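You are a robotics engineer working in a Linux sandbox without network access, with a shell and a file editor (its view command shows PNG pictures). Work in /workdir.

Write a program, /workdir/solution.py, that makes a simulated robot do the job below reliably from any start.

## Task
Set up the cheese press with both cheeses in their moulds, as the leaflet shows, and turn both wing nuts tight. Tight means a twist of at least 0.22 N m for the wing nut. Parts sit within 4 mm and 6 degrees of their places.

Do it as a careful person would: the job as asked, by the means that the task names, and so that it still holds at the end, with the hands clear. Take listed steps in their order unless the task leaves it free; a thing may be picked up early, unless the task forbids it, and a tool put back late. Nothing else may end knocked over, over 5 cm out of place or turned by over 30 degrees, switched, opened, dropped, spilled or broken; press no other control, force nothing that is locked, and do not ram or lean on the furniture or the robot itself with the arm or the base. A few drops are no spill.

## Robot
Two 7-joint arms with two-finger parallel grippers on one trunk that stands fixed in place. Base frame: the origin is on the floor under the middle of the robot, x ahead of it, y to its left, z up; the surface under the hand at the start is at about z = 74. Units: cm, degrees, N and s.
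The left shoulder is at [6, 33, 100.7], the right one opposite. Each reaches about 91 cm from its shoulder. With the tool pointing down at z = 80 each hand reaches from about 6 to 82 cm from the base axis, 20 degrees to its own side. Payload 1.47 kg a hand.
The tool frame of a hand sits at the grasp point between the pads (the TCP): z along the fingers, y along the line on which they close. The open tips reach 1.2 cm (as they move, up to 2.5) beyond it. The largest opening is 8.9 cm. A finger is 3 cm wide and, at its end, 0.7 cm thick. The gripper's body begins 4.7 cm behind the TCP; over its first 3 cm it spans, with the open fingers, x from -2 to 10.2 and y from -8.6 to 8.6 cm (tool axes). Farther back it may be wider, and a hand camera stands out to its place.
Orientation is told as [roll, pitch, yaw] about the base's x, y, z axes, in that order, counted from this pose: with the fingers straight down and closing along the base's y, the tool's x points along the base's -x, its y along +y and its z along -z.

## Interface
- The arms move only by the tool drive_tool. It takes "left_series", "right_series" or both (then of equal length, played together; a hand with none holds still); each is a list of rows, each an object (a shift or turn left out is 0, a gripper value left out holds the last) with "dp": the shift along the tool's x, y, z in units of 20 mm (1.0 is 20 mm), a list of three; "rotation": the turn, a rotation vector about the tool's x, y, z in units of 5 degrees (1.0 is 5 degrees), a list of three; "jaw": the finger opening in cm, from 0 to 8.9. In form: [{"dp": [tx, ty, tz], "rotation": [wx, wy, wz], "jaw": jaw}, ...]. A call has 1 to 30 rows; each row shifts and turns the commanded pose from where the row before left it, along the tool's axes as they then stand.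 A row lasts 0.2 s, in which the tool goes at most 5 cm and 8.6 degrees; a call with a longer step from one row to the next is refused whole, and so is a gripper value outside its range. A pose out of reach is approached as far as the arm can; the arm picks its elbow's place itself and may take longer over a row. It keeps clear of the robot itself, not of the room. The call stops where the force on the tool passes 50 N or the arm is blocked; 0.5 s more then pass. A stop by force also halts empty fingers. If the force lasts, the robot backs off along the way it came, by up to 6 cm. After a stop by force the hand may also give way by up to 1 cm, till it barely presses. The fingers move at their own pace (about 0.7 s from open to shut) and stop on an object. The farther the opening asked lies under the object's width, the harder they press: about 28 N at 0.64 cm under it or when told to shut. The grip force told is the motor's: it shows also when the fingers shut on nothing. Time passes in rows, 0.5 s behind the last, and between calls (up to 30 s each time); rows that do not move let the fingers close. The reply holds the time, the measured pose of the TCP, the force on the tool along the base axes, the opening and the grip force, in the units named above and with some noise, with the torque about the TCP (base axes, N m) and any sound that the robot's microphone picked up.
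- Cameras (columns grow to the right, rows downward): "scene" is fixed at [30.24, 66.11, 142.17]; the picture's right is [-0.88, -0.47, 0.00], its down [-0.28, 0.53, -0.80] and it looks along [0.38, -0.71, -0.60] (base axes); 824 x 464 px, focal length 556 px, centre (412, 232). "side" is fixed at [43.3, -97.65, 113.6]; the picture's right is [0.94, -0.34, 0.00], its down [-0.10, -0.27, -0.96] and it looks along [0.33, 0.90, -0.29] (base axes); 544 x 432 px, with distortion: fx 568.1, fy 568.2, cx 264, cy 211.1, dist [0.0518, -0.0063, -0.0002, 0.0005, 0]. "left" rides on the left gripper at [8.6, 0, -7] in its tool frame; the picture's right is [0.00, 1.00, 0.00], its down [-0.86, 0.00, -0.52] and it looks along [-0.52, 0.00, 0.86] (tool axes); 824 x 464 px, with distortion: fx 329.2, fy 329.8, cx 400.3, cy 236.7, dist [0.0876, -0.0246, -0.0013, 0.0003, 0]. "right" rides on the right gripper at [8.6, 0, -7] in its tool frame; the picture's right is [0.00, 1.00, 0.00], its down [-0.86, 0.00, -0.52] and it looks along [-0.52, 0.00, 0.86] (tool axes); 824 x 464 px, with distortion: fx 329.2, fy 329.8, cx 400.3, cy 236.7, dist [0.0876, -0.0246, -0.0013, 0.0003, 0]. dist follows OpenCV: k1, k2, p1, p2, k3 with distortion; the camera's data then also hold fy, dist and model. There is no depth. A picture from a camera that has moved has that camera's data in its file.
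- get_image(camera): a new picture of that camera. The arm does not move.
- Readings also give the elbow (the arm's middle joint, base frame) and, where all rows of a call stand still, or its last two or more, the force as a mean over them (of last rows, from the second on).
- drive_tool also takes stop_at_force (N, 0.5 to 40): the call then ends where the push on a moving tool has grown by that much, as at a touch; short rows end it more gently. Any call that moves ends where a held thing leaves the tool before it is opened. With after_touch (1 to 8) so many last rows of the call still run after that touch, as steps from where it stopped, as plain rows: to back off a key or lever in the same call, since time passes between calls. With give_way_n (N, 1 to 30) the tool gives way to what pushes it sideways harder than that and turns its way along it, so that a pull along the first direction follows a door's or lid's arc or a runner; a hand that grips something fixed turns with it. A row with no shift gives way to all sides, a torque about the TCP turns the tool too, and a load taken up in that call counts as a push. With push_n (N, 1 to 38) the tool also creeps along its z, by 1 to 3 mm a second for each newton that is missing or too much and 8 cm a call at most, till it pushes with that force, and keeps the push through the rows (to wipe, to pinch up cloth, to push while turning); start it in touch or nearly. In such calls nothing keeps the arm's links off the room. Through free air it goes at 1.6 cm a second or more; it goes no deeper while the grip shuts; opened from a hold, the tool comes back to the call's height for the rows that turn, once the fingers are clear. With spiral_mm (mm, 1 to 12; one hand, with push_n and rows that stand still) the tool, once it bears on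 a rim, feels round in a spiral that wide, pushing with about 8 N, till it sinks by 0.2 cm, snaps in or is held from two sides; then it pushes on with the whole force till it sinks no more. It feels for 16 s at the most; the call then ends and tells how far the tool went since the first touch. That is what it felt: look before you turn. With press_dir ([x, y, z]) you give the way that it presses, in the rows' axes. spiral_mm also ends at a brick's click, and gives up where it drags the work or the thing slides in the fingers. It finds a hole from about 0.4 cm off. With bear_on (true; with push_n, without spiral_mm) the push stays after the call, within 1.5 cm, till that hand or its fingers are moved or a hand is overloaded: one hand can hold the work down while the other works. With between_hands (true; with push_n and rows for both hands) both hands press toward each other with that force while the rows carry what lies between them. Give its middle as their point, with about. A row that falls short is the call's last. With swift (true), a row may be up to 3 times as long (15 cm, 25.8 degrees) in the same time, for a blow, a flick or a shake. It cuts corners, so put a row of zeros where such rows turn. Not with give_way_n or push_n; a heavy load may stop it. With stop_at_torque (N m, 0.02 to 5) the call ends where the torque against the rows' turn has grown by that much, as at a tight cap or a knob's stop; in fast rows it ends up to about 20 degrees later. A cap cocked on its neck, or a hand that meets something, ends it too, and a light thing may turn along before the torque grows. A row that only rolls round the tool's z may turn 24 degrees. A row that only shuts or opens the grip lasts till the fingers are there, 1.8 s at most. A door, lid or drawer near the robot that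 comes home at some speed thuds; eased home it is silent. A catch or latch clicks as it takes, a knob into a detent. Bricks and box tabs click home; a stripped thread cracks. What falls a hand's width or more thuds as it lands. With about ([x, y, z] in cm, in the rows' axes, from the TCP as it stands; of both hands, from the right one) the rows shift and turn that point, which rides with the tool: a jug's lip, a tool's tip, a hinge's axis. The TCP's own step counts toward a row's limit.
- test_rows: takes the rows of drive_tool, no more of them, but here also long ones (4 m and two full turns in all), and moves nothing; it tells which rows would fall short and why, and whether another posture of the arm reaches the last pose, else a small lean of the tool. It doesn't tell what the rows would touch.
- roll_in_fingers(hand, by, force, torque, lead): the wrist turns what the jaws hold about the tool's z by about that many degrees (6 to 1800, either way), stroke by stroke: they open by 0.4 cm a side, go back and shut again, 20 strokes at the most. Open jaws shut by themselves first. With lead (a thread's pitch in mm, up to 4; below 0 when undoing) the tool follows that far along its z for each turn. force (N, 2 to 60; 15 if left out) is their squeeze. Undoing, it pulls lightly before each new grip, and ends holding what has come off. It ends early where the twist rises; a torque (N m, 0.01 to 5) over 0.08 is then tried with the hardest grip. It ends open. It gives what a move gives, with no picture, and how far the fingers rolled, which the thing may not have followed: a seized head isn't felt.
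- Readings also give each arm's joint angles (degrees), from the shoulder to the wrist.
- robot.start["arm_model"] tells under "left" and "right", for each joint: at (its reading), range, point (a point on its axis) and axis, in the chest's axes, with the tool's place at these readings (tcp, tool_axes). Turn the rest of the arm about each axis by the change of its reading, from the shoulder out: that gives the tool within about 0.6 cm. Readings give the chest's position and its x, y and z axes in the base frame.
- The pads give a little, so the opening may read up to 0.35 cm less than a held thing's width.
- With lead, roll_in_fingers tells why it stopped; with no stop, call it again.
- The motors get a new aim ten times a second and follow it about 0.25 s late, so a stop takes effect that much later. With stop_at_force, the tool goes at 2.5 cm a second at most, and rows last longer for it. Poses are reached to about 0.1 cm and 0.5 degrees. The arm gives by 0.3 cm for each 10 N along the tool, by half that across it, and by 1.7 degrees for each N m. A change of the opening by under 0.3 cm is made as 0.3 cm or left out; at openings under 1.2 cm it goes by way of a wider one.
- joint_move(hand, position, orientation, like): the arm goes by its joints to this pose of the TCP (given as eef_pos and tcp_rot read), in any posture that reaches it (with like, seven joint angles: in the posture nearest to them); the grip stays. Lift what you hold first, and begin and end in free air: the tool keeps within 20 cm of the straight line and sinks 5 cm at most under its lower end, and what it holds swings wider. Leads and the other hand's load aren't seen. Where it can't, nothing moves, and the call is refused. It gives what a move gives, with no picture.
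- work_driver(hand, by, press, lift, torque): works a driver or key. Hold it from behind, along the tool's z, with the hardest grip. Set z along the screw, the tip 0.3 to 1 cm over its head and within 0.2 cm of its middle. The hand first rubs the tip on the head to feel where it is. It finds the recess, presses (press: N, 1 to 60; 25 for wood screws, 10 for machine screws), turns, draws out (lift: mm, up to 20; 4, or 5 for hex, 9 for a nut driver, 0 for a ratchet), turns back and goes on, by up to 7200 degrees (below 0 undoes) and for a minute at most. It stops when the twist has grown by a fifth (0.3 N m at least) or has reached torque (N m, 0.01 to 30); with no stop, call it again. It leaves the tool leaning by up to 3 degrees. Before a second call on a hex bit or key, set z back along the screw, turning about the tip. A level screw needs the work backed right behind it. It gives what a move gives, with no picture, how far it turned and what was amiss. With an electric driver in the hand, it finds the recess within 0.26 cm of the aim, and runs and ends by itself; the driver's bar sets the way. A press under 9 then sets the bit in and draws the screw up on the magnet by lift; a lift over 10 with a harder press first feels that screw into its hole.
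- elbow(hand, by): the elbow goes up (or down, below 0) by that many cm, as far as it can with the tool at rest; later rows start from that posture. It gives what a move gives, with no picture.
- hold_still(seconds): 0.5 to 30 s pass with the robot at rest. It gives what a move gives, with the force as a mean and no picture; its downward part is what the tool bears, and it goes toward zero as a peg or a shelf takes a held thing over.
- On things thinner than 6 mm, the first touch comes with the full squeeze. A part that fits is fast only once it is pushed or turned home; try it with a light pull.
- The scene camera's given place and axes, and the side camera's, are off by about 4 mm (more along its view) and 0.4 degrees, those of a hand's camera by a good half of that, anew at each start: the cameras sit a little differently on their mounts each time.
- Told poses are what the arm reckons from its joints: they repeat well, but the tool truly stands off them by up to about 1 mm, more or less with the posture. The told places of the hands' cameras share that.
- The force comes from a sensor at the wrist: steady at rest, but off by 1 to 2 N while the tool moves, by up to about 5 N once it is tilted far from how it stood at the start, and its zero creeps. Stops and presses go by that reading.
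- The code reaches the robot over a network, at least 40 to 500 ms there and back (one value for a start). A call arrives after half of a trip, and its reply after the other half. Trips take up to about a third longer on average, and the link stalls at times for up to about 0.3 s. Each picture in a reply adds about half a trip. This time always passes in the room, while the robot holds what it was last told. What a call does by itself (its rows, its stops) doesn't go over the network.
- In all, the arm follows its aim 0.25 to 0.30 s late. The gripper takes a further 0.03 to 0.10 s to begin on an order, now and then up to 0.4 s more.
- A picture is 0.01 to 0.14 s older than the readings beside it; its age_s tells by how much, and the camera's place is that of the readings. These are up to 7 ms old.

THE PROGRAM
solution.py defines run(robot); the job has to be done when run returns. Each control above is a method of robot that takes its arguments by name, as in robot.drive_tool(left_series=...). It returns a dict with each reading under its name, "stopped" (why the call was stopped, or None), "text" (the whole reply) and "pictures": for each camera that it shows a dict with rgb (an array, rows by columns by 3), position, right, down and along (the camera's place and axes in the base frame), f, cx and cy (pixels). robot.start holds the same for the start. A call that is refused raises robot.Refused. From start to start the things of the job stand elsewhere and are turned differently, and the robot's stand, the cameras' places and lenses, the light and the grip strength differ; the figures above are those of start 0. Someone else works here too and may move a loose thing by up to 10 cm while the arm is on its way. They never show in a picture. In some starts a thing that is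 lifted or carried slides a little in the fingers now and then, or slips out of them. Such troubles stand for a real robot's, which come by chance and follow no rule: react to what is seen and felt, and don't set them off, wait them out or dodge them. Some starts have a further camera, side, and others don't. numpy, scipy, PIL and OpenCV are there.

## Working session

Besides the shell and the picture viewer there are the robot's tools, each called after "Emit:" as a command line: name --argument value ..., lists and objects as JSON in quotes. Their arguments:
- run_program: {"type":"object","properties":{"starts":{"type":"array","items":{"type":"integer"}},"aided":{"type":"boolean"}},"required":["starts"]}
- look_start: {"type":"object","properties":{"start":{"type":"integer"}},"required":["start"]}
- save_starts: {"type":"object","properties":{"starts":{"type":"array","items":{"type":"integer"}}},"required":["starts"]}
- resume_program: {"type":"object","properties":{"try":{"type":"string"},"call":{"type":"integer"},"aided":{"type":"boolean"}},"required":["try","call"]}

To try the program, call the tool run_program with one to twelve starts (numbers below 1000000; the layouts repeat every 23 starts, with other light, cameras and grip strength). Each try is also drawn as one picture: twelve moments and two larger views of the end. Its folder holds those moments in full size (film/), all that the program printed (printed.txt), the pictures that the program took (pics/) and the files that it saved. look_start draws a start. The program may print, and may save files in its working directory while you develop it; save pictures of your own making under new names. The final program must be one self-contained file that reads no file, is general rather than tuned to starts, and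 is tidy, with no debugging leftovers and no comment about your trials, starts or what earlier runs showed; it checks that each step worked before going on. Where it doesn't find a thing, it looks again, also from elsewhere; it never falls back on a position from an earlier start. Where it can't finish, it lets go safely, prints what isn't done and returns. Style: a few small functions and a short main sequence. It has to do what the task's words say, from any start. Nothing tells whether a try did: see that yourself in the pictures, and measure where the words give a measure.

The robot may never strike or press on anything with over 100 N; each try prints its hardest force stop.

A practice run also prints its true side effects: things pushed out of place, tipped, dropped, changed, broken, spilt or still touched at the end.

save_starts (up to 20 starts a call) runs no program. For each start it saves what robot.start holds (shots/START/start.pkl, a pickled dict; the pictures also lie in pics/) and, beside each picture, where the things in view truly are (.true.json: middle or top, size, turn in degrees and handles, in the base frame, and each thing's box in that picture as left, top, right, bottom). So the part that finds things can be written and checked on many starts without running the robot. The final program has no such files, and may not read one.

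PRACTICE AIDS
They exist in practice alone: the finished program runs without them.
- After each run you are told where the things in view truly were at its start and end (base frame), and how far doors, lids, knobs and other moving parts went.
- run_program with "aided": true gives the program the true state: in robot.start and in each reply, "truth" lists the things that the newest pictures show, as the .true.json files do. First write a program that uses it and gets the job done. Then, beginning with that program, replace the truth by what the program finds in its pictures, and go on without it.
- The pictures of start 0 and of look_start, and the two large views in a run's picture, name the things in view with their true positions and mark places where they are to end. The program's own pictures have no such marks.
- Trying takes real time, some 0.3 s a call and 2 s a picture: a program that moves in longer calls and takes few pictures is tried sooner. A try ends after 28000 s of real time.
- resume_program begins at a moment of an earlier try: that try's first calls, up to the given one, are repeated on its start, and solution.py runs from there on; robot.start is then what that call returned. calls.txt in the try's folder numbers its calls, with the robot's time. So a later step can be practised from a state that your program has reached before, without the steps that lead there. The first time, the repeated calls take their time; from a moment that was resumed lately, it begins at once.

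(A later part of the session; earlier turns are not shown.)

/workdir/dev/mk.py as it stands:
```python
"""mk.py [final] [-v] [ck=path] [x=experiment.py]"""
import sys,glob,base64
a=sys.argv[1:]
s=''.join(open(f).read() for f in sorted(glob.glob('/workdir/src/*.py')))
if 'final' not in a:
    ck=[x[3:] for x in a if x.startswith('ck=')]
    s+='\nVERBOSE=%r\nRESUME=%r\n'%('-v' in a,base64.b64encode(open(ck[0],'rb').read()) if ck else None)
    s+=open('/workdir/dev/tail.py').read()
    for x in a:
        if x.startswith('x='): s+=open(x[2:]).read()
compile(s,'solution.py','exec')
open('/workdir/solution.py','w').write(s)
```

```bash
cd /workdir && (OMP_NUM_THREADS=1 timeout 560 python3 tmp/p4.py 0 1 4 10 12 > tmp/p4_a.txt 2>&1 & OMP_NUM_THREADS=1 timeout 560 python3 tmp/p4.py 15 17 20 22 7 > tmp/p4_b.txt 2>&1 & wait); cat tmp/p4_a.txt tmp/p4_b.txt
```

```text
0 80s 3.1 4.9 dR 8/9:21/22,3s|cL 7/10:10/34,3s|cL 7/8:2/16,2s|mL 8/11:12/23,4s|mL 7/11:9/31,4s|fR 9/13:12/24,5s|fR 10/13:13/20,4s|bR 17/22:33/37,10s|wR 5/6:0/23,1s|wR 15/19:18/20,5s|shove wL 5/5:0/46,1s|wL 13/19:17/24,4s |
1 75s 3.1 4.9 dR 8/9:12/16,2s|cL 7/10:10/33,3s|cL 7/8:2/15,2s|mL 9/11:12/22,4s|mL 7/12:10/30,4s|fR 9/13:12/24,5s|fR 10/13:13/21,4s|bR 17/22:32/39,9s|shove wL 5/5:0/40,1s|wR 5/5:0/19,0s|wR 14/19:18/22,5s|wL 5/5:0/28,1s|wL 11/19:17/29,5s |
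4 77s 3.1 5.0 dR 8/9:26/27,3s|cL 6/8:2/21,2s|cL 6/8:2/27,3s|mL 9/11:13/21,4s|mL 7/11:10/28,4s|fR 9/13:12/24,4s|fR 10/13:13/22,4s|bR NONE(9.0s)|shove wR 5/5:0/28,1s|wR 12/19:18/28,5s|wL 5/5:0/56,1s|wL 14/19:17/21,4s |
10 76s 3.1 5.0 dL 7/9:11/25,4s|cL 6/8:2/22,2s|cL 6/8:2/25,2s|mL 8/11:14/22,4s|mL 7/12:11/33,5s|fR 9/13:12/24,4s|fR 10/13:16/21,5s|bR 13/22:30/38,9s|wR 5/5:0/54,1s|wR 13/19:17/25,5s|shove wR 5/5:0/23,1s|wL 13/19:17/24,5s |
12 83s 3.1 5.0 dL 9/9:22/22,4s|cL 9/14:16/22,2s|cL 9/16:15/26,3s|mL 7/11:11/33,4s|mL 9/12:14/30,6s|fR 9/13:12/23,5s|fR 9/13:13/22,4s|bR 13/22:30/36,9s|shove wR 5/5:0/31,1s|wR 13/19:19/26,6s|shove wL 5/5:0/37,1s|wL 12/19:17/25,5s |
15 79s 3.1 4.9 dR 8/9:12/14,2s|cL 9/10:23/27,3s|cL 7/8:2/15,2s|mL 8/11:11/22,4s|mL 7/11:10/27,4s|fR 9/13:12/24,5s|fR 10/13:13/20,5s|bR 16/22:35/35,9s|shove wR 5/5:0/27,1s|wR 14/19:18/22,5s|shove wL 5/5:0/24,1s|wL 13/19:17/24,4s |
17 78s 3.1 4.9 dR 8/9:12/17,2s|cL 6/10:5/23,3s|cL 10/14:21/26,2s C0.4|mL 8/11:11/21,4s|mL 10/14:16/28,5s|fR 8/13:12/24,4s|fR 10/13:13/19,4s|bR 13/22:24/37,9s|shove wL 5/5:0/26,1s|wR 13/19:18/24,5s|shove wL 5/6:0/38,1s|wL 14/19:17/20,5s |
20 75s 3.1 5.0 dL 8/9:11/12,1s|cL 8/10:10/21,2s|cL 6/8:2/22,2s|mL 9/11:14/22,4s|mL 8/12:11/27,4s|fR 9/13:12/24,5s|fR 10/13:13/20,4s|bR 13/22:32/41,9s|wL 5/5:0/29,1s|wR 14/19:17/22,5s|wL 5/8:0/16,0s|wR 5/5:0/18,0s|wL 12/19:18/28,7s |
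22 76s 3.1 5.0 dR 9/9:23/23,3s|cL 9/10:23/32,3s|cL 7/8:2/16,2s|mL 9/11:26/30,4s|mL 10/12:12/21,4s|fR 9/13:12/23,4s|fR 9/13:12/20,4s|bR 16/22:34/47,10s|shove wR 5/5:0/27,1s|wR 13/19:19/26,6s|wL 5/5:0/21,0s|wL 12/19:17/25,4s |
7 82s 3.1 5.0 dR 8/9:28/31,4s|cL 6/10:5/29,3s|cL 7/8:2/17,2s|mL 8/11:11/22,4s|mL 8/12:11/30,5s|fR 9/13:12/24,5s|fR 9/13:12/20,4s|bR 14/22:30/34,9s|shove wR 5/5:0/39,1s|wR 14/19:18/24,6s|wL 5/5:0/51,1s|wL 14/19:18/21,5s |
```

```bash
cd /workdir && python3 dev/mk.py final && sed -n 1,620p solution.py
```

```text
"""Sets up the cheese press as the leaflet shows and turns both wing nuts tight.

Units are cm, degrees, N and N m. A pose is a 4 x 4 matrix. A part's origin is the middle of its
underside, its z axis points up through it and its x axis runs along its length.
"""
from dataclasses import dataclass
from functools import cache, partial
from itertools import pairwise, product

import cv2
import numpy as np
from numpy.linalg import inv, norm
from scipy.spatial.transform import Rotation

X, Y, Z = np.eye(3)
TABLE, SLATE = 74.0, 74.9       # heights of the table top and of the slate on it
SAFE = 99.5                     # a TCP this high carries any part over the rods
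CARRY = 4.5                     # how high a part is carried over the free slate
FINGERS_DOWN = np.diag([-1.0, 1.0, -1.0])       # the tool's axes at roll = pitch = yaw = 0


class Trouble(Exception):
    """A step did not work; a part may have been lost from sight by it."""

    def __init__(self, what, lost=None):
        super().__init__(what)
        self.lost = lost


class Bump(Trouble):
    """The hand met something where nothing should be."""


class Refusal(Trouble):
    """The robot refused a call, and nothing moved."""


# ---------------------------------------------------------------- geometry

def unit(v):
    return v / norm(v, axis=-1, keepdims=True)


def shift(*v):
    pose = np.eye(4)
    pose[:3, 3] = np.hstack(v)
    return pose


def turn(axis, degrees=1.0):
    pose = np.eye(4)
    pose[:3, :3] = cv2.Rodrigues(np.radians(degrees) * np.asarray(axis, float))[0]
    return pose


def apply(pose, points):
    return points @ pose[:3, :3].T + pose[:3, 3]


def put(pose, point):
    """The same orientation at another point."""
    return shift(point - pose[:3, 3]) @ pose


def nudge(pose, step):
    """Shift by step[:3] and turn in place by step[3:], both along the base axes."""
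    return put(turn(step[3:]) @ pose, pose[:3, 3] + step[:3])


def between(a, b):
    """The step that nudges pose a into pose b."""
    return np.r_[b[:3, 3] - a[:3, 3], Rotation.from_matrix(b[:3, :3] @ a[:3, :3].T).as_rotvec(degrees=True)]


def stages(start, step, cm, degrees):
    """The poses from the start to the end of a step, at most that far apart."""
    count = int(max(norm(step[:3]) / cm, norm(step[3:]) / degrees)) + 1
    return [nudge(start, step * i / count) for i in range(count + 1)]


def heading(v):
    return np.degrees(np.arctan2(v[1], v[0]))


def levelled(pose, height):
    return shift(*pose[:2, 3], height) @ turn(Z, heading(pose[:3, 0]))


def angle(u, v):
    return np.degrees(np.arctan2(norm(np.cross(u, v)), u @ v))


def pointing(azimuth, lean=0.0):
    """Fingers down and leaning toward the azimuth; the camera is on that side."""
    return turn(Z, azimuth) @ turn(Y, -lean) @ turn(X, 180)


# ---------------------------------------------------------------- shapes

def circle(radius, z, x=0.0, corners=32):
    a = np.arange(corners) * 2 * np.pi / corners
    return np.c_[x + radius * np.cos(a), radius * np.sin(a), np.full(corners, z)]


def oblong(half_x, half_y, z, x=0.0, y=0.0):
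    return np.array([[x + i * half_x, y + j * half_y, z] for i, j in ((1, 1), (-1, 1), (-1, -1), (1, -1))])


class Solid:
    """A convex solid through a stack of outlines. An edge is its two ends and its two faces' normals."""

    def __init__(self, *outlines):
        v = np.array(outlines, float)
        after = np.roll(v, -1, 1)
        self.middle = v.mean((0, 1))
        self.radius = norm(v - self.middle, axis=2).max()
        side = unit(np.cross(after[:-1] - v[:-1], v[1:] - v[:-1]))
        side *= np.sign(((v[:-1] - self.middle) * side).sum(-1, keepdims=True))
        up = unit(np.cross(v[0, 1] - v[0, 0], v[0, 2] - v[0, 1]))
        cap = np.broadcast_to(up * np.sign(up @ (v[-1, 0] - v[0, 0])), v[:1].shape)
        faces = np.concatenate([-cap, side, cap])
        self.edges = np.concatenate([np.stack([v, after, faces[:-1], faces[1:]], 2),
                                     np.stack([v[:-1], v[1:], np.roll(side, 1, 1), side], 2)]).reshape(-1, 4, 3)
        self.normals = np.vstack([side.reshape(-1, 3), -cap[0, 0], cap[0, 0]])
        self.offsets = (self.normals * np.vstack([v[:-1].reshape(-1, 3), v[0, 0], v[-1, 0]])).sum(1)

    def distance(self, points):
        """How far the nearest point lies outside, at least."""
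        points = points[norm(points - self.middle, axis=1) < self.radius + 3]
        return (points @ self.normals.T - self.offsets).max(1).min(initial=3.0)

    def hides(self, eye, points, grow):
        slope = (points - eye) @ self.normals.T
        cut = (self.offsets + grow - self.normals @ eye) / np.where(slope == 0, 1e-9, slope)
        return np.where(slope < 0, cut, 0).max(1) < np.where(slope >= 0, cut, 1).min(1)


def lathe(*profile, x=0.0, corners=32):
    return Solid(*[circle(radius, z, x, corners) for radius, z in profile])


def block(half_x, half_y, low, high, x=0.0, y=0.0):
    return Solid(oblong(half_x, half_y, low, x, y), oblong(half_x, half_y, high, x, y))


def drawn(points, facing=Z, closed=True):
    """Edges that lie in a face."""
    a = np.array(points, float)
    normal = np.broadcast_to(facing, a.shape)
    return np.stack([a, np.roll(a, -1, 0), normal, normal], 1)[:None if closed else -1]


class Shape:
    """Solids, rims in their faces and dark lines on them, sampled along all edges. Few samples on long edges
    keep a shape from being found along just any straight line."""

    def __init__(self, solids, rims=(), lines=(), spacing=0.3, most=100):
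        self.solids = solids
        edges = np.concatenate([s.edges for s in solids] + list(rims) + list(lines))
        counts = np.round(norm(edges[:, 1] - edges[:, 0], axis=1) / spacing).clip(1, most).astype(int)
        index = np.repeat(np.arange(len(edges)), counts)
        start, end, self.face_a, self.face_b = edges[index].transpose(1, 0, 2)
        self.points = start + (end - start) * np.concatenate([(np.arange(n) + 0.5) / n for n in counts])[:, None]
        self.tangents = unit(end - start)
        self.dark = index >= len(edges) - sum(map(len, lines))
        bend = (self.face_a * self.face_b).sum(1)
        self.sharp = (bend < 0.5) | (bend > 0.999999)
        self.radius, self.height = norm(self.points[:, :2], axis=1).max(), self.points[:, 2].max()

    def hides(self, eye, points, grow):
        return np.any([s.hides(eye, points, grow) for s in self.solids], 0)

    def seen_from(self, eye):
        """Indices of the samples that show as edges."""
        a, b = (((eye - self.points) * face).sum(1) > 0 for face in (self.face_a, self.face_b))
        index = np.flatnonzero((a != b) | (a & b & self.sharp))
        return index[~self.hides(eye, self.points[index], -0.02)]


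BOTH = (-1, 1)
BED_TOP, BOARD_TOP, ROD_TOP, ROD_X, RING_X = 2.7, 1.0, 15.1, 11.6, 4.8
WING = np.array([[0.8, 0.25], [1.45, 0.4], [2.2, 1.25], [2.3, 2.05], [2.0, 2.4], [1.35, 2.3], [0.8, 1.3]])
SHAPES = {
    "slate": Shape([block(42, 17, 0, 0.9)], spacing=1.0),
    "leaflet": Shape([Solid(oblong(23, 0.2, 0, y=-17.7), oblong(23, 0.2, 27, y=-32.5))], spacing=1.0),
    "bed": Shape([block(13.7, 6, 0, BED_TOP)]
                 + [block(0.3, 2, BED_TOP, 3.2, i * 9.19) for i in BOTH]
                 + [block(1, 0.3, BED_TOP, 3.2, i * 6.5, j * 4.19) for i in BOTH for j in BOTH]
                 + [lathe((0.4, BED_TOP), (0.4, 14.95), (0.28, ROD_TOP), x=i * ROD_X, corners=16) for i in BOTH]),
    "drain board": Shape([block(8.8, 3.8, 0, BOARD_TOP), block(0.6, 2.4, BOARD_TOP, 3.8)],
                         [drawn(circle(r, 1.6, i * RING_X)) for i in BOTH for r in (3.52, 3.0)],
                         [drawn([[i * RING_X + k * half, j * y, BOARD_TOP] for k in BOTH], closed=False)
                          for i in BOTH for j in BOTH for y, half in ((0.6, 2.4), (1.8, 1.9))]),
    "cheese": Shape([lathe((2.15, 0), (2.49, 0.3), (2.49, 3.3), (2.15, 3.6))]),
    "mould": Shape([lathe((2.9, 0), (2.9, 5.6))], [drawn(circle(2.55, 5.6)), drawn(circle(2.55, 0), -Z)]),
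    "follower": Shape([lathe((2.3, 0), (2.5, 0.2), (2.5, 1.2)), lathe((1.2, 1.2), (1.2, 4.8))]),
    "bar": Shape([block(13.6, 1.6, 0, 1.6)], [drawn(circle(0.48, 1.6, i * ROD_X, 16)) for i in BOTH], most=18),
    "wing nut": Shape([lathe((0.9, 0), (0.9, 1.3), corners=24)]
                      + [Solid(*[np.insert(WING * [i, 1], 1, j * 0.25, 1) for j in BOTH]) for i in BOTH],
                      [drawn(circle(0.42, 0, corners=12), -Z), drawn(circle(0.42, 1.3, corners=12))], spacing=0.15),
}


def tip_reach(opening):
    """How far the fingertips stand beyond the TCP."""
    return np.sqrt(5.5 ** 2 - (opening / 2 - 0.9) ** 2) - 3.0


def hand_boxes(opening):
    """The gripper in its tool frame, as (low corner, high corner)."""
    y, tip = opening / 2, tip_reach(opening)
    side = [((-1.5, y, tip - 1), (1.5, y + 0.65, tip)), ((-1.5, y, tip - 4.2), (1.5, y + 1.3, tip - 1)),
            ((-1.4, y, tip - 6.2), (1.4, y + 2.6, tip - 4.2)), ((-0.7, y, -8.5), (0.7, 5.4 + 0.74 * y, tip - 5.8))]
    return side + [((a[0], -b[1], a[2]), (b[0], -a[1], b[2])) for a, b in side] + [
        ((-2.6, -5.1, -8), (2.6, 5.1, -4.7)), ((-3.7, -5.1, -15.5), (3.7, 5.1, -8)),
        ((-5.7, -1.6, -12.2), (-3.5, 1.6, -8.2)), ((7.3, -1.3, -10.2), (10.6, 1.3, -6.5)),
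        ((3.3, -1.3, -13), (9, 1.3, -10)), ((-4.3, -4.3, -25), (4.3, 4.3, -15.5))]


@cache
def hand_points(opening):
    """Points over the gripper's surface."""
    points = []
    for low, high in hand_boxes(opening):
        grid = np.stack(np.meshgrid(*[np.linspace(a, b, int((b - a) / 0.7) + 2) for a, b in zip(low, high)]), -1)
        points.append(grid[((grid == low) | (grid == high)).any(-1)])
    return np.vstack(points)


# ---------------------------------------------------------------- seeing

# Colours, from the logs of red / green, green / blue and brightness, all relative to the slate.
COLOURS = {
    "slate": lambda r, y, v: (abs(r) < 0.08) & (abs(y) < 0.1) & (abs(v) < 0.5),
    "cheese": lambda r, y, v: (y > 0.1) & (y > 2.2 * r) & (y < 0.42) & (v > 0.25),
    "mould": lambda r, y, v: (r < 0.09) & (y < 0.11) & (v > 0.25),
    "follower": lambda r, y, v: (r > 0.16) & (r > y - 0.03) & (v < 0.2),
    **dict.fromkeys(["bar", "drain board"], lambda r, y, v: (r > -0.02) & (y > r.clip(0.1)) & (y < 0.46) & (v > -0.3)),
    **dict.fromkeys(["bed", "wing nut"], lambda r, y, v: (y > 0.62) & (y > 2.5 * r) & (v > -0.9)),
}
DIRECTIONS = 8


@dataclass(eq=False)
class Part:
    kind: str
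    pose: np.ndarray
    support: float = 0.0        # the share of its edges that the last fit found

    @property
    def shape(self):
        return SHAPES[self.kind]

    @property
    def at(self):
        return self.pose[:3, 3]

    @property
    def points(self):
        return apply(self.pose, self.shape.points)

    @property
    def middle(self):
        return self.points.mean(0)

    @property
    def tilt(self):
        return angle(self.pose[:3, 2], Z)


class View:
    """An undistorted picture of a hand's camera."""

    def __init__(self, arm):
        picture = arm.robot.get_image(camera=arm.side)["pictures"][arm.side]
        self.arm, self.tool = arm, arm.pose
        self.fingers = Shape([block(*(b - a)[:2] / 2, a[2], b[2], *(a + b)[:2] / 2)
                              for a, b in np.array(hand_boxes(arm.gap)[:8])])
        self.told = shift(picture["position"])
        self.told[:3, :3] = np.transpose([picture[name] for name in ("right", "down", "along")])
        self.lens = np.array([[picture["f"], 0, picture["cx"]], [0, picture.get("fy", picture["f"]), picture["cy"]],
                              [0, 0, 1]])
        self.size = picture["rgb"].shape[1::-1]
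        maps = cv2.initUndistortRectifyMap(self.lens, np.array(picture.get("dist", np.zeros(5))), None, self.lens,
                                           self.size, cv2.CV_32FC1)
        self.valid = cv2.remap(np.pad(np.ones(np.subtract(self.size[::-1], 12), np.uint8), 6), *maps, cv2.INTER_NEAREST)
        rgb = cv2.remap(picture["rgb"], *maps, cv2.INTER_CUBIC, borderMode=cv2.BORDER_REPLICATE)
        rgb = cv2.GaussianBlur(rgb.astype(np.float32), (0, 0), 0.7)
        self.rgb, self.lab = rgb.round().astype(np.uint8), cv2.cvtColor(rgb / 255, cv2.COLOR_RGB2Lab)
        self.cache = {}

    @property
    def pose(self):
        return self.told @ self.arm.mount

    @property
    def eye(self):
        return self.pose[:3, 3]

    def project(self, points):
        scaled = apply(inv(self.pose), points) @ self.lens.T
        return scaled[:, :2] / np.maximum(scaled[:, 2:], 1e-3)

    def normals(self, points, tangents):
        return unit(self.project(points + 0.01 * tangents) - self.project(points) + 1e-9)[:, ::-1] * [1, -1]

    def grey(self):
        """The middle colour of the greyish pixels, most of which are slate."""
        pixels = self.rgb[::4, ::4].reshape(-1, 3) + 1.0
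        return np.median(pixels[(pixels.max(1) < 1.35 * pixels.min(1)) & (abs(pixels.mean(1) - 130) < 70)], 0)

    def coloured(self, kind):
        """For each pixel, how far off the nearest one of the kind's colour is."""
        r, g, b = np.log((self.rgb + 1.0) / self.arm.grey).transpose(2, 0, 1)
        mask = cv2.medianBlur(COLOURS[kind](r - g, g - b, g).astype(np.uint8), 3)
        if kind == "wing nut":      # its flat wings may mirror the light
            mask |= (cv2.distanceTransform(1 - mask, cv2.DIST_L2, 3) < 40) & (self.rgb[..., :2].min(2) > 245)
        return cv2.distanceTransform(1 - mask, cv2.DIST_L2, 3)

    def grooved(self, point):
        """Whether thin dark lines cross a small level patch round the point."""
        patch = sample(self.lab, self.project(grid(0.1, 0.95, 0.95, 0) + point).reshape(19, 19, 2))[..., 0]
        return np.percentile(cv2.morphologyEx(patch, cv2.MORPH_BLACKHAT, np.ones((7, 7))), 90) > 8

    def edges(self, kind):
        """A map of nearness to the kind's colour and, stacked, a map of the edges beside it for each direction.
        Both run from 0 to 255."""
        if kind not in self.cache:
            far = self.coloured(kind)
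            du, dv = (cv2.Sobel(self.lab, cv2.CV_32F, i, 1 - i, scale=1 / 8) for i in (1, 0))
            cos, sin = (du * du - dv * dv).sum(2), 2 * (du * dv).sum(2)
            gain = np.clip(np.hypot(cos, sin) ** 0.5 / 2.5 - 0.2, 0, 1) * np.clip(2 - far / 3, 0, 1) * self.valid
            double = np.arctan2(sin, cos)
            stack = [cv2.GaussianBlur(gain * np.maximum(np.cos(double - a), 0) ** 2, (0, 0), 1.5)
                     for a in np.arange(DIRECTIONS, dtype=np.float32) * 2 * np.pi / DIRECTIONS]
            self.cache = {kind: (np.uint8(255 - far.clip(0, 255)), np.uint8(255 * np.vstack(stack) + 0.5))}
        return self.cache[kind]

    def in_sight(self, points, part, others):
        """Which of the part's points are in the picture and not behind the fingers or the other parts."""
        clear = sample(self.valid, self.project(points)[None], cv2.INTER_NEAREST)[0] > 0
< truncated lines 342-353 >
...thers))

    def trace(self, part, others, width):
        """Looks for the part's edges within about width pixels. Gives points, normals, misses and weights.
        Close by, where a pixel is finer than the shapes are true, coarser pixels are counted."""
        index = part.shape.seen_from(apply(inv(part.pose), self.eye))
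        points = apply(part.pose, part.shape.points[index])
        clear = self.in_sight(points, part, others)
        index, points = index[clear], points[clear]
        if len(index) < 8:
            return np.zeros((0, 3)), np.zeros((0, 2)), np.zeros(0), np.zeros(0)
        normals = self.normals(points, part.shape.tangents[index] @ part.pose[:3, :3].T)
        coarse = max(1, 26 / np.median(norm(points - self.eye, axis=1)))
        width *= coarse
        steps = np.arange(-3 * width - 2, 3 * width + 2.01, 0.5)
        line = self.project(points)[:, None] + normals[:, None] * steps[:, None]
        profile = np.mean([sample(self.lab, line + k * normals[:, None, ::-1] * [1, -1], cv2.INTER_CUBIC)
                           for k in (-1.5, 0, 1.5)], 0)
        strength = np.where(part.shape.dark[index, None],
                            np.maximum(profile[:, :-8, 0] + profile[:, 8:, 0] - 2 * profile[:, 4:-4, 0], 0) / 2,
                            norm(profile[:, 5:-3] - profile[:, 3:-5], axis=2))
        before, here, after, steps = strength[:, :-2], strength[:, 1:-1], strength[:, 2:], steps[5:-5]
        merit = (here > before) * (here >= after) * np.minimum(here, 6) * np.exp(-0.5 * (steps / width) ** 2)
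        best = np.arange(len(index)), merit.argmax(1)
        fine = 0.25 * (before - after)[best] / np.minimum((before - 2 * here + after)[best], -1e-6)
        weights = np.clip((here[best] - 0.7) / 3, 0, 1) * (merit[best] > 0)
        return points, normals / coarse, (steps[best[1]] + fine.clip(-1, 1)) / coarse, weights


def sample(image, pixels, method=cv2.INTER_LINEAR):
    return cv2.remap(image, pixels.astype(np.float32), None, method)


def match(kind, views, poses, offsets):
    """How well each pose, shifted by each offset, fits the edges: the mean of its two best views.
    No view holds the whole slate, so for it all views count."""
    shape, scores = SHAPES[kind], np.zeros((len(views), len(poses), len(offsets)), np.uint8)
    for view, score in zip(views, scores):
        nearness, stack = view.edges(kind)
        middles = apply(poses[0], shape.points.mean(0)) + offsets
        ranges = norm(middles - view.eye, axis=1)
        reach = np.ptp(shape.points, axis=0).max() * 0.4 * view.lens[0, 0] / ranges
        near = sample(nearness, view.project(middles)[None], cv2.INTER_NEAREST)[0] > np.maximum(255 - reach, 0)
        near = np.flatnonzero(near | (kind == "slate"))
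        if not len(near):
            continue
        camera = view.lens @ inv(view.pose)[:3]
        moved = (offsets[near] @ camera[:, :3].T).astype(np.float32).T[:, :, None]
        for pose, row in zip(poses, score):
            typical = shift(offsets[ranges.argmin()]) @ pose
            index = shape.seen_from(apply(inv(typical), view.eye))
            index = index[np.linspace(0, len(index) - 1, 70).astype(int)]
            normals = view.normals(apply(typical, shape.points[index]), shape.tangents[index] @ pose[:3, :3].T)
            layer = np.round(heading(normals.T) / 180 * DIRECTIONS) % DIRECTIONS * view.size[1]
            u, v, w = moved + apply(camera, apply(pose, shape.points[index])).astype(np.float32).T[:, None]
            u, v = u / w.clip(0.1), np.clip(v / w.clip(0.1), 0, view.size[1] - 1) + layer.astype(np.float32)
            row[near] = cv2.remap(stack, u, v, cv2.INTER_NEAREST).mean(1)
    scores.sort(0)
    return scores[0 if kind == "slate" else -2:].mean(0, np.float32)


def fit(parts, views, others=(), widths=(3, 2, 1.2, 1, 1), arms=(), resting=()):
    """Moves the parts, and the camera mounts of the arms given, till their edges meet those in the views.
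    The resting ones keep their tilt and nearly their height."""
    loose = list(parts) + list(arms)
    first = [part.pose for part in parts]
    at_rest, free = [1, 1, 25 * len(views), 1e3, 1e3, 0.15], [1, 1, 1, 0.15, 0.15, 0.15]
    trust = np.diag(np.ravel([at_rest if part in resting else free for part in parts] + [[2] * 6] * len(arms))) ** 2
    for width in widths:
        slopes, misses, weights = [], [], []
        for i, part in enumerate(parts):
            traces = [(view, *view.trace(part, others, width)) for view in views]
            found = np.concatenate([weight * (abs(miss) < 1) for _, _, _, miss, weight in traces])
            part.support = found.sum() / (len(found) + 10)
            for view, points, normals, miss, weight in traces:
                pull = np.stack([((view.project(points + 1e-3 * a) - view.project(points)) * normals).sum(1)
                                 for a in (X, Y, Z)], 1) * 1e3
                slope = np.zeros((len(points), len(loose), 6))
                slope[:, i] = np.c_[pull, np.radians(np.cross(points - part.at, pull))]
                if view.arm in arms:
                    axes, spin = view.pose[:3, :3], np.radians(np.cross(points - view.eye, pull))
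                    slope[:, loose.index(view.arm)] = -np.c_[pull @ axes, spin @ axes]
                slopes.append(slope.reshape(-1, 6 * len(loose)))
                misses.append(miss)
                weights.append(weight ** 2)
        slope, miss, weight = map(np.concatenate, (slopes, misses, weights))
        back = np.concatenate([between(p.pose, pose) for p, pose in zip(parts, first)]
                              + [between(arm.mount, np.eye(4)) for arm in arms])
        step = np.zeros(len(back))
        for _ in range(5):
            weighted = slope.T * weight / (1 + ((slope @ step - miss) / (0.5 * width)) ** 2)
            step = np.linalg.solve(weighted @ slope + trust, weighted @ miss + trust @ back)
        for part, change in zip(parts, step.reshape(-1, 6)):
            part.pose = nudge(part.pose, change)
        for arm, change in zip(arms, step.reshape(-1, 6)[len(parts):]):
            arm.mount = arm.mount @ nudge(np.eye(4), change)


def grid(step, *reach):
    axes = [np.arange(-int(r / step), int(r / step) + 1) * step for r in reach]
    return np.stack(np.meshgrid(*axes), -1).reshape(-1, 3)


def best_fit(kind, views, poses, offsets, others, tries=4):
    """Fits the part from the best few matches and gives the fit that finds most of its edges."""
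    scores, found = match(kind, views, poses, offsets), []
    for _ in range(tries):
        i, j = np.unravel_index(scores.argmax(), scores.shape)
        scores[i, norm(offsets - offsets[j], axis=1) < 0.5] = 0
        found.append(Part(kind, shift(offsets[j]) @ poses[i]))
        fit(found[-1:], views, others)
    return max(found, key=lambda part: part.support)


# ---------------------------------------------------------------- arms

STILL = {"dp": [0.0, 0.0, 0.0]}
PARKED = np.array([36, 42, 106])        # where the left hand waits; the right one opposite


class Arm:
    """One arm: its readings, its kinematics and its moves."""
    reading = {}        # the robot's latest reply, shared by both arms

    def __init__(self, robot, side):
        model, chest = robot.start["arm_model"][side], np.array(robot.start["chest position"])
        self.robot, self.side, self.sign = robot, side, 1 if side == "left" else -1
        self.home, self.limits = np.array(model["at"]), np.array(model["range"]) + [4, -4]
        self.limits[3, 0] = 27          # short of a straight elbow
        self.pivots, self.axes = np.array(model["point"]) + chest, unit(np.array(model["axis"]))
        self.home_pose = shift(chest + model["tcp"])
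        self.home_pose[:3, :3] = np.transpose(model["tool_axes"])
        self.mount = np.eye(4)          # how the camera sits off its told place
        self.grey = None                # the slate's colour as the camera sees it
        self.load, self.hold = None, None       # the part held, and its pose in the tool's frame
        self.grip = 0.0                 # the opening with which it is held
        self.shunned = []               # the poses at which something went wrong
        Arm.reading = robot.start

    def read(self, name):
        return np.array(Arm.reading[f"{self.side}_{name}"], float)

    @property
    def pose(self):
        pose = shift(self.read("eef_pos"))
        pose[:3, :3] = Rotation.from_euler("xyz", self.read("tcp_rot"), degrees=True).as_matrix() @ FINGERS_DOWN
        return pose

    @property
    def gap(self):
        return float(self.read("finger_gap"))

    def bearing(self, point):
        return heading(point - self.pivots[0])

    def twist(self, tool):
        """How far the camera's side is turned from straight away from the shoulder."""
        return (heading(np.cross(Z, tool[:3, 1])) - self.bearing(tool[:3, 3]) + 180) % 360 - 180

    def strain(self, tool):
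        """A cost for how far the wrist is twisted, how far out it stands and how near the other hand waits."""
        out = norm((apply(tool, -25 * Z) - self.pivots[0])[:2])
        apart = norm(tool[:2, 3] - PARKED[:2] * [1, -self.sign])
        return (self.twist(tool) / 130) ** 2 + ((out - 45) / 25) ** 2 + (max(30 - apart, 0) / 4) ** 2

    def forward(self, joints):
        """The tool's pose and the pivots and axes of the joints."""
        pose, pivots, axes = np.eye(4), [], []
        for pivot, axis, change in zip(self.pivots, self.axes, joints - self.home):
            pivots.append(apply(pose, pivot))
            axes.append(pose[:3, :3] @ axis)
            pose = pose @ shift(pivot) @ turn(axis, change) @ shift(-pivot)
        return pose @ self.home_pose, np.array(pivots), np.array(axes)

    def posture(self, goal):
        """Joint angles that reach the goal with the elbow up and the wrist bent, or None."""
        joints = np.array([-self.sign * self.bearing(goal[:3, 3]), 15, 0, 100, 0, 50, self.sign * self.twist(goal)])
        ease = np.array([1, 1, 0.3, 1, 1, 1, 1])
        for _ in range(40):
            joints = np.clip(joints, *self.limits.T)
            pose, pivots, axes = self.forward(joints)
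            error = between(pose, goal) * [1, 1, 1, 0.35, 0.35, 0.35]
            if norm(error) < 0.02:
                return joints if joints[5] > 10 else None
            slope = np.vstack([np.cross(axes, pose[:3, 3] - pivots).T, 20 * axes.T]) * ease
            step = np.degrees(slope.T @ np.linalg.solve(slope @ slope.T + np.eye(6), error)) * ease
            joints = joints + step * min(1, 25 / abs(step).max())
        return None

    def hover(self, goal, height=SAFE):
        """The goal raised to the height and drawn back till it is within reach, or None."""
        high = shift(0, 0, max(height - goal[2, 3], 0)) @ goal
        back = unit((self.pivots[0] - goal[:3, 3]) * [1, 1, 0])
        poses = (shift(back * cm) @ high for cm in (0, 2, 4, 6, 9, 12))
        return next((pose for pose in poses if self.posture(pose) is not None), None)

    def call(self, control, **arguments):
        """Uses a control of the robot; tells whether it was stopped."""
        try:
            Arm.reading = getattr(self.robot, control)(**arguments)
        except self.robot.Refused as refused:
            raise Refusal(str(refused)) from refused
        if self.load:
            self.load.pose = self.pose @ self.hold
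            if self.gap < max(self.grip - 0.7, 0.2):
                part, self.load = self.load, None
                self.jaws(0)        # the fingers may still be closing
                self.load, self.grip = part if self.gap >= 0.2 else None, self.gap
                raise Trouble(f"the {part.kind} slipped {'in' if self.load else 'out of'} the fingers", part)
        return bool(Arm.reading["stopped"])

    def swing(self, goal, joints=None, splits=3):
        """Goes through free air by the joints; where the robot finds no way, in two halves."""
        joints = self.posture(goal) if joints is None else joints
        angles = Rotation.from_matrix(goal[:3, :3] @ FINGERS_DOWN).as_euler("xyz", degrees=True)
        try:
            if self.call("joint_move", hand=self.side, position=goal[:3, 3].tolist(),
                         orientation=angles.tolist(), like=joints.tolist()):
                raise Bump(Arm.reading["stopped"])
        except Refusal:
            if not splits:
                raise
            half = (self.read("joint angles") + joints) / 2
            self.swing(put(self.forward(half)[0], (self.pose + goal)[:3, 3] / 2 + Z), half, splits - 1)
            self.swing(goal, joints, splits - 1)

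    def play(self, rows, **options):
        """Plays rows; tells whether they were stopped."""
        return any(self.call("drive_tool", **{f"{self.side}_series": rows[first:first + 30]}, **options)
                   for first in range(0, len(rows), 30))

    def follow(self, poses, **options):
        """Goes from the first of the poses through the others, one a row; tells whether it was stopped."""
        steps = [between(a, b).reshape(2, 3) @ a[:3, :3] for a, b in pairwise(poses)]
        return self.play([{"dp": (cm / 2).tolist(), "rotation": (degrees / 5).tolist()} for cm, degrees in steps]
                         + [STILL], **options)

    def line(self, goal, step=2.5, **options):
        """Goes straight to the goal, step cm a row; tells whether it was stopped."""
        return self.follow(stages(self.pose, between(self.pose, goal), step, 6), **options)

    def glide(self, goal):
        """Goes slowly to a goal near other things, where nothing should be in the way."""
        if self.line(goal, 0.5, stop_at_force=7) or norm(between(self.pose, goal)[:3]) > 0.8:
            self.shunned.append(goal)
            raise Bump(Arm.reading["stopped"] or "the arm fell short")

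    def feel(self, goal, force=3):
        """Goes very slowly toward the goal till it touches; gives the way that is left."""
        self.line(goal, 0.12, stop_at_force=force)
        return norm(between(self.pose, goal)[:3])

    def roll(self, degrees, step, **options):
        """Turns the hand clockwise about its own axis, step degrees a row; tells whether it was stopped."""
        count = int(abs(degrees) / step) + 1
        return self.play([{"rotation": [0.0, 0.0, float(degrees / count / 5)]}] * count, **options)

    def jaws(self, opening):
        self.play([{"jaw": float(np.clip(opening, 0, 8.9))}])


# ---------------------------------------------------------------- the bench

STOCK = {"slate": 1, "bed": 1, "drain board": 1, "cheese": 2, "mould": 2, "follower": 2, "bar": 1, "wing nut": 2}
ROUND = ("cheese", "mould", "follower")
SEEN = {**dict.fromkeys(STOCK, 0.5), "slate": 0.4, "bed": 0.3, "drain board": 0.4}      # the support that is enough
WORK_AREA = np.array([62, -3, SLATE]), (28, 58)             # the middle of an area searched, and its reach
WHOLE_TABLE = np.array([54, -3, SLATE]), (36, 58)
```

```bash
cd /workdir && python3 dev/mk.py final && wc -l solution.py && sed -n 620,1000p solution.py
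```

```text
1552 solution.py
WHOLE_TABLE = np.array([54, -3, SLATE]), (36, 58)
# The slants in which parts may rest: as they are laid out, fallen over, or propped up by other things
LAID_OUT = {"wing nut": [turn(X, a) @ turn(Z, b) for a, b in ((90, 0), (90, 17), (90, -17), (120, 0), (65, 0))]}
FALLEN = {"wing nut": LAID_OUT["wing nut"] + [turn(X, 172)], "cheese": [turn(X, 90)], "mould": [turn(X, 90)],
          "follower": [turn(X, 110), turn(X, 180)]}
PROPPED = {**dict.fromkeys(["cheese", "mould"], [turn(X, a) for a in range(15, 90, 15)]),
           "follower": [turn(X, a) for a in range(20, 181, 20)],
           "bar": [turn(Y, a) @ turn(X, b) for a in range(0, 45, 4) for b in (-30, 0, 30, 90)],
           "drain board": [turn(Y, a) @ turn(X, b) for a in (0, 8, 16, 24) for b in range(-30, 31, 10)]}


def seen(part, margin=0.0):
    return part.support > SEEN[part.kind] + margin


def lying(part):
    return part.tilt > {**dict.fromkeys(ROUND, 75), "wing nut": 40}.get(part.kind, 180)


def sag_of(part):
    """How far it may come to hang lower when it slides in the fingers."""
    return 1 + 0.3 * part.shape.radius


def stands(part, level):
    """Whether the part is about upright at about that height."""
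    return bool(level) and abs(part.at[2] - level) < 0.8 and np.radians(part.tilt) * part.shape.radius < 0.4


def attitudes(kind, slants):
    """The poses of a kind, upright or in one of its slants, at the origin and on the plane z = 0."""
    yaws = {"slate": range(78, 103), "bar": range(0, 180, 3), "wing nut": range(0, 180, 15)}
    turns = [turn(Z, yaw) for yaw in ([0] if kind in ROUND else yaws.get(kind, range(0, 180, 4)))]
    step = {"bar": 3, "drain board": 6}.get(kind, 15)
    turns += [turn(Z, yaw) @ slant for yaw in range(0, 360, step) for slant in slants.get(kind, ())]
    clouds = [apply(pose, SHAPES[kind].points) for pose in turns]
    return [shift(-cloud[:, :2].mean(0), -cloud[:, 2].min()) @ pose for pose, cloud in zip(turns, clouds)]


def cells(points):
    """Where points lie in a map of the table with five cells to the cm."""
    return (points[..., :2] + [0, 80]) * 5


def aim(point, azimuth, lean, distance):
    """The tool pose whose camera has the point at that distance, just above the middle of its picture."""
    return put(pointing(azimuth, lean), point) @ shift(distance * np.array([0.44, 0, -0.9]) - [8.6, 0, -7])


def facing(views, part):
    """The three views that look most squarely at the part."""
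    return sorted(views, key=lambda view: angle(part.at - view.eye, view.pose[:3, :3] @ [0, -0.2, 1]))[:3]


def cheapest(options, guess, extra, enough=12):
    """The least of guess + extra and its option. The dear extra is worked out in the order of the guesses,
    and only till enough options have proved possible."""
    least, best = np.inf, None
    for cost, option in sorted(((guess(option), option) for option in options), key=lambda pair: pair[0]):
        if cost >= least or not enough:
            break
        cost += extra(option)
        enough -= bool(cost < np.inf)
        if cost < least:
            least, best = cost, option
    return least, best


class Bench:
    """Both arms, and where everything is believed to be."""

    def __init__(self, robot):
        self.arms = [Arm(robot, side) for side in ("left", "right")]
        self.parts = []
        self.mirages = []       # parts that a close look did not find as they were believed to be

    def all(self, kind):
        return [part for part in self.parts if part.kind == kind]

    def one(self, kind):
        return self.all(kind)[0]

    def besides(self, part):
        return [other for other in self.parts if other is not part]

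    def on_slate(self, points, margin=0.0):
        return (abs(apply(inv(self.one("slate").pose), points)[..., :2]) < np.array([42, 17]) - margin).all(-1)

    def floor(self, points):
        return np.where(self.on_slate(points, 0.3), SLATE, TABLE)

    def ground(self, part):
        """The height of what the part rests on."""
        lowest = part.points[:, 2].min()
        return lowest if lowest > SLATE + 1.6 else float(self.floor(part.middle))

    def footing(self, part):
        """The height at which the part would stand where it is; None where it would tip over the slate's edge."""
        if part.at[2] > SLATE + 1.6:
            return SLATE + PLACES[part.kind][0] if part.kind in ROUND else None
        if not self.all("slate") or self.on_slate(part.middle, 0.2):
            return TABLE if part.kind == "slate" else SLATE
        return None if self.on_slate(part.points, 0.4).any() else TABLE

    # ---- moving about

    def rise(self, arm):
        """Up to the safe height."""
        goal = arm.hover(arm.pose) if arm.pose[2, 3] < SAFE - 3 else None
        if goal is not None and arm.line(goal):
            raise Bump(Arm.reading["stopped"])

    def park(self, arm):
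        home = put(pointing(0), PARKED * [1, arm.sign, 1])
        if norm(between(arm.pose, home)[:3]) > 3:
            self.rise(arm)
            arm.swing(home)

    def headroom(self, arm, pose):
        """The lowest height of the loaded hand at a pose that leaves the part room to sag and still clear things."""
        hand, held = apply(pose, hand_points(round(arm.gap) + 1)), apply(pose @ arm.hold, arm.load.shape.points)
        cloud = np.vstack([hand, held, held - sag_of(arm.load) * Z])
        lifts = SLATE + CARRY - held[:, 2].min() + np.arange(30)
        return pose[2, 3] + next((cm for cm in lifts if self.crowding(cloud + cm * Z, [arm.load]) < 0.1), lifts[-1])

    def low_way(self, arm, goal):
        """Poses that carry the held part to above the goal as low as the things on the way allow, or None.
        The way may bow to either side, and the hand takes on its new lean last."""
        start, end, ways = arm.pose, shift(0, 0, sag_of(arm.load)) @ goal, []
        swivel = np.diff([arm.bearing(pose[:3, 3]) + arm.twist(pose) for pose in (start, end)])[0]
        across = stages(start, np.r_[(end - start)[:2, 3], 0, swivel * Z], 1.5, 5)
        straight = across + stages(across[-1], between(across[-1], end), 1.5, 5)[1:]
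        order = np.arange(len(straight))
        bulges = np.outer(np.sin(np.pi * np.minimum(order / (len(across) - 1), 1)), np.cross(Z, (end - start)[:3, 3]))
        for bow in (0, 0.2, -0.2, 0.4, -0.4):
            bowed = [shift(bow * bulge) @ pose for bulge, pose in zip(bulges, straight)]
            heights = np.array([self.headroom(arm, pose) for pose in bowed])
            heights[[0, -1]] = np.maximum(heights[[0, -1]], [start[2, 3], end[2, 3]])
            heights = (heights - 2 * np.maximum(abs(order - order[:, None]) - 1, 0)).max(1)     # ramps up and down
            ways.append((heights.mean() + 3 * abs(bow), [put(p, np.r_[p[:2, 3], z]) for p, z in zip(bowed, heights)]))
        return next((path for _, path in sorted(ways, key=lambda way: way[0])
                     if all(pose[2, 3] < SAFE + 3 and arm.posture(pose) is not None for pose in path)), None)

    def carry(self, arm, goal):
        """Brings the held part to above the goal by a low way; tells whether it got there."""
        path = self.low_way(arm, goal)
        if path and (arm.line(path[0]) or arm.follow(path)):
            raise Bump(Arm.reading["stopped"])
        return bool(path) and norm(between(arm.pose, path[-1]) / [1, 1, 1, 4, 4, 4]) < 1

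    def travel(self, arm, goal):
        """To a pose, with the other arm out of the way: with a load by a low way, else by way of the safe height."""
        self.park(self.arms[1 - self.arms.index(arm)])
        if not (arm.load and self.carry(arm, goal)):
            self.rise(arm)
            above = arm.hover(goal)
            if above is None:
                raise Trouble("a place is out of reach")
            arm.swing(above)
        way = between(arm.pose, goal)
        if norm(way[:3]) > 6 and arm.line(nudge(goal, -way * 5 / norm(way[:3]))):
            raise Bump(Arm.reading["stopped"])
        if norm(way[:3]) > 0.5:
            arm.glide(goal)

    def crowding(self, points, without=()):
        """A cost for how near the points come to things; infinite where they would touch."""
        room = [points[:, 2].min() - TABLE]
        for part in self.parts:
            if part not in without:
                local = apply(inv(part.pose), points)
                room += [solid.distance(local) for solid in part.shape.solids]
                if part.kind == "slate":        # what stands beyond the ends of the table is not known
                    room.append(np.maximum(59 - abs(local[:, 0]), local[:, 2] - 18).min())
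        return np.inf if min(room) < 0.15 else (np.maximum(1.5 - np.array(room), 0) ** 2).sum()

    def awkwardness(self, arm, tools, opening, part, hold=None):
        """A cost for coming down to the first of the tool poses, with the part in hand if hold is given,
        and going on through the others; infinite where that can't be done."""
        hand = hand_points(opening)
        loaded = hand if hold is None else np.vstack([hand, apply(hold, part.shape.points)])
        cost = self.crowding(apply(tools[0], loaded), [part])
        cost += sum(self.crowding(apply(tool, hand), [part]) for tool in tools[1:])
        if cost == np.inf or any(arm.posture(tool) is None for tool in tools):
            return np.inf
        above = arm.hover(tools[0])
        if above is None:
            return np.inf
        way = between(tools[0], above)
        if norm(way[:2]) > 1:
            cost += max(self.crowding(apply(nudge(tools[0], way * k), loaded), [part]) for k in (0.2, 0.4, 0.6))
        for tool, shunned in product(tools, arm.shunned):
            cost += 6 * np.exp(-norm(between(tool, shunned) / [3, 3, 3, 35, 35, 35]) ** 2)
        return cost + norm(way[:2]) / 6

    # ---- finding things

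    def view_over(self, arm, point, azimuth, lean=30, distance=40):
        goal = arm.hover(aim(point, azimuth, lean, distance))
        if goal is None:
            return []
        self.travel(arm, goal)
        return [View(arm)]

    def overview(self, step_aside):
        """Pictures of the whole table from above."""
        return [view for arm in self.arms for x, y, azimuth in ((51, 32, 0), (51, 8, 0), (64, 10, -45), (66, 30, 50))
                for view in self.view_over(arm, np.array([x + step_aside, (y - step_aside) * arm.sign, TABLE]),
                                           azimuth * arm.sign)]

    def views_around(self, point):
        """Pictures of a place from three sides."""
        arm = min(self.arms, key=lambda arm: norm(point - arm.pivots[0]))
        return [view for twist, lean in ((-60, 40), (0, 30), (60, 40))
                for view in self.view_over(arm, point, arm.bearing(point) + twist, lean, 33)]

    def refit(self, part, views, reach=0.45, moves=(np.eye(4),), level=None, doubt=0.08):
        """Fits the part anew near its believed pose, also moved about its middle; tells whether it is seen there.
        It keeps its tilt and height, or stands upright on the level, unless the views clearly show otherwise."""
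        others = self.besides(part)
        poses = [shift(part.middle) @ move @ shift(-part.middle) @ part.pose for move in moves]
        stayed = Part(part.kind, part.pose)
        fit([stayed], views, others)
        matched = best_fit(part.kind, views, poses, grid(reach / 3.01, reach, reach, reach * 0.7), others)
        free = max(stayed, matched, key=lambda found: found.support)
        level = level or self.footing(free)
        if not level and not lying(part):
            doubt = 0
        elif part.kind == "cheese":     # it shows little more than its outline
            doubt += 0.2
        sagged = any(arm.load is part for arm in self.arms) and free.at[2] < level
        upright = stands(free, level) and not sagged        # bright things look nearer than they are
        rest = next((levelled(p.pose, level) for p in (part, free) if stands(p, level)), part.pose)
        slid = np.r_[(free.middle - Part(part.kind, rest).middle)[:2], 0, 0, 0, between(rest, free.pose)[5]]
        choices = [] if upright else [(free.support - doubt, free)]
        for start, bonus in ((rest, 0.04), (nudge(rest, slid), 0)):
            resting = Part(part.kind, start)
            fit([resting], views, others, resting=[resting])
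            rise = resting.at[2] - rest[2, 3]
            resting.pose = shift(0, 0, -rise) @ resting.pose
            choices.append(((resting.support + bonus) * (upright or abs(rise) < 0.35), resting))
        best = max(choices, key=lambda choice: choice[0])[1]
        part.pose, part.support = best.pose, max(best.support, free.support * upright)
        return seen(part)

    def any_way_up(self, part, views, slants=FALLEN):
        """The best fit of a small part near its believed place, in whatever way it may be lying.
        One that is propped up may reach down into a hollow."""
        height, depth = max(self.ground(part), TABLE + 0.45), 0.9 * (slants is PROPPED)
        poses = [shift(*part.middle[:2], height - depth) @ pose for pose in attitudes(part.kind, slants)]
        return best_fit(part.kind, views, poses, grid(0.3, 1.6, 1.6, 0.65 + depth), self.besides(part), 8)

    def examine(self, part, view):
        """Fits a small part anew; tells whether it is seen. One picture tells little of its distance,
        so it is slid along the line of sight onto the ground."""
        height, found = self.ground(part), self.any_way_up(part, [view])
        if not seen(found):
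            return False
        if part.kind in ("cheese", "mould") and lying(found) and found.pose[:3, 2] @ part.pose[:3, 2] < 0:
            found.pose = found.pose @ shift(0, 0, part.shape.height) @ turn(X, 180)     # their ends are alike
        found.pose = found.pose @ turn(Z, 180 * (found.pose[:3, 0] @ part.pose[:3, 0] < 0))
        for _ in range(2):
            ray, ground = found.middle - view.eye, height if height > SLATE else self.floor(found.points)
            part.pose = found.pose = shift(ray / ray[2] * (ground - found.points[:, 2]).max()) @ found.pose
            fit([found], [view], self.besides(part))
        return self.refit(part, [view], 0.3, doubt=1 if lying(part) else 0.08)

    def relief(self, kind):
        """A map of the heights at which a part of the kind would meet something from above."""
        heights = np.full((800, 600), TABLE if kind == "slate" or self.all("slate") else SLATE, np.float32)
        solids = [apply(part.pose, solid.edges[:, 0]) for part in self.parts for solid in part.shape.solids]
        for corners in sorted(solids * (kind in PLACES), key=lambda corners: corners[:, 2].max()):
            cv2.fillConvexPoly(heights, cv2.convexHull(cells(corners).round().astype(np.int32)), corners[:, 2].max())
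        return cv2.erode(heights, np.ones((5, 5)))

    def vet(self, part, views):
        """Marks a fit down if it lies inside the ground, is of a part that is known already, lacks a nut's brass,
        or has proved wrong from close by."""
        def among(parts):
            return any(other.kind == part.kind and norm(other.middle - part.middle) < 1.5 for other in parts)

        floor = self.floor(part.points) if self.all("slate") else TABLE
        if np.percentile(floor - part.points[:, 2], 90) > 0.6 or among(self.parts):
            part.support = 0.0
        if part.kind == "wing nut":
            part.support *= min(1, max(view.tint(part, self.parts) for view in views) / 0.55)
        if among(self.mirages):
            part.support = min(part.support, SEEN[part.kind] + 0.01)

    def best_candidate(self, kind, views, area, slants, highest):
        """The best fit among the spots that look most like the kind and that no known part explains. Each attitude
        is lowered onto each spot of the area, and counts if it touches down no higher than that over the slate."""
        spots, relief = area[0] + grid(0.6, *area[1], 0), self.relief(kind)
        for part in self.all(kind):
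            spots = spots[norm((spots - part.middle)[:, :2], axis=1) > 3]
        scores, bests, found = np.zeros(len(spots)), np.zeros((len(spots), 4, 4)), []
        outline = SHAPES[kind].points[::len(SHAPES[kind].points) // 80]
        for pose in attitudes(kind, slants):
            points = apply(pose, outline)
            heights = (sample(relief, cells(spots[:, None] + points), cv2.INTER_NEAREST) - points[:, 2]).max(1)
            spots[:, 2] = np.minimum(heights, SLATE + highest)
            score = match(kind, views, [pose], spots)[0] * (heights < SLATE + highest)
            better = score >= scores
            scores[better], bests[better] = score[better], pose
            bests[better, :3, 3] += spots[better]
        while len(found) < (3 if any(seen(part) for _, part in found) else 8):
            best = scores.argmax()
            part = Part(kind, bests[best])
            nearest = views if kind == "slate" else facing(views, part)
            if kind == "wing nut" or kind in ROUND and slants is PROPPED:       # the spots are too coarse for these
                part = self.any_way_up(part, nearest, slants if kind in ROUND else FALLEN)
            self.refit(part, nearest, 0.9, doubt=0.2)
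            self.vet(part, nearest)
            found.append((scores[best] * part.support, part))
            scores[norm((spots - spots[best])[:, :2], axis=1) < 3] = 0
        return max(found, key=lambda pair: (seen(pair[1]), pair[0]))[1]

    def search(self, part):
        """Finds a part that may not be where it was believed to be: near there, else anywhere."""
        below, found = np.r_[part.middle[:2], SLATE], Part(part.kind, part.pose)
        views = self.views_around(below) or self.overview(0)
        self.parts.remove(part)
        try:
            self.refit(found, views)
            self.vet(found, views)
            for slants in (FALLEN, PROPPED):
                if found.support < 0.8:
                    rival = self.best_candidate(part.kind, views, (below, (13, 13)), slants, 14)
                    found = rival if rival.support > found.support + 0.05 else found
            for step_aside, margin in ((0, 0.12), (-6, 0), (6, 0)):
                if not seen(found, margin):
                    rival = self.best_candidate(part.kind, self.overview(step_aside), WHOLE_TABLE, FALLEN, 4)
                    found = rival if rival.support > found.support + 0.1 * seen(found) else found
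        finally:
            self.parts.append(part)
        if not seen(found):
            raise Trouble(f"the {part.kind} can't be found", part)
        part.pose, part.support = found.pose, found.support

    def take_stock(self, kinds, views):
        for kind in kinds:
            while len(self.all(kind)) < STOCK[kind]:
                self.parts.append(self.best_candidate(kind, views, WORK_AREA, LAID_OUT, 0.5))
                if not seen(self.parts[-1]):
                    self.search(self.parts[-1])

    def calibrate(self, views):
        """Finds how each camera sits on its hand, from pictures of the bed and the drain board with the hand turned."""
        top = self.one("bed").at + BED_TOP * Z
        views = views + [view for arm in self.arms[::-1] for twist, lean in ((-80, 15), (0, 45), (80, 15))
                         for view in self.view_over(arm, top, arm.bearing(top) + twist, lean, 28)]
        fit(self.parts, views, self.parts, (5, 4, 3, 2, 1.5, 1, 1), self.arms)
        for part in self.parts:
            self.refit(part, views)
        fit(self.parts, views, self.parts, (2, 1.5, 1, 1), self.arms, [part for part in self.parts if part.tilt < 0.1])

    def survey(self):
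        """Finds all the parts."""
        self.parts, views = [], self.overview(0)
        for arm in self.arms:
            arm.grey = np.median([view.grey() for view in views if view.arm is arm], 0)
        self.take_stock(["bed", "drain board"], views)
        self.calibrate(views)
        self.take_stock(["slate"], views)
        slate = self.one("slate")
        slate.pose = levelled(slate.pose, TABLE)
        self.take_stock(STOCK, views)
        self.parts.append(Part("leaflet", slate.pose))


# ---------------------------------------------------------------- handling

@dataclass
class Grip:
    width: float            # between the fingers
    low: float              # height of the fingertips' lowest corner over the part's underside
    middle: float           # height at which the tool's axis crosses the part's
    azimuths: range         # the sides from which the part can be taken
    lean: float             # the lean that suits it best
    along: float = 0.0      # how far toward the camera from the part's middle
```

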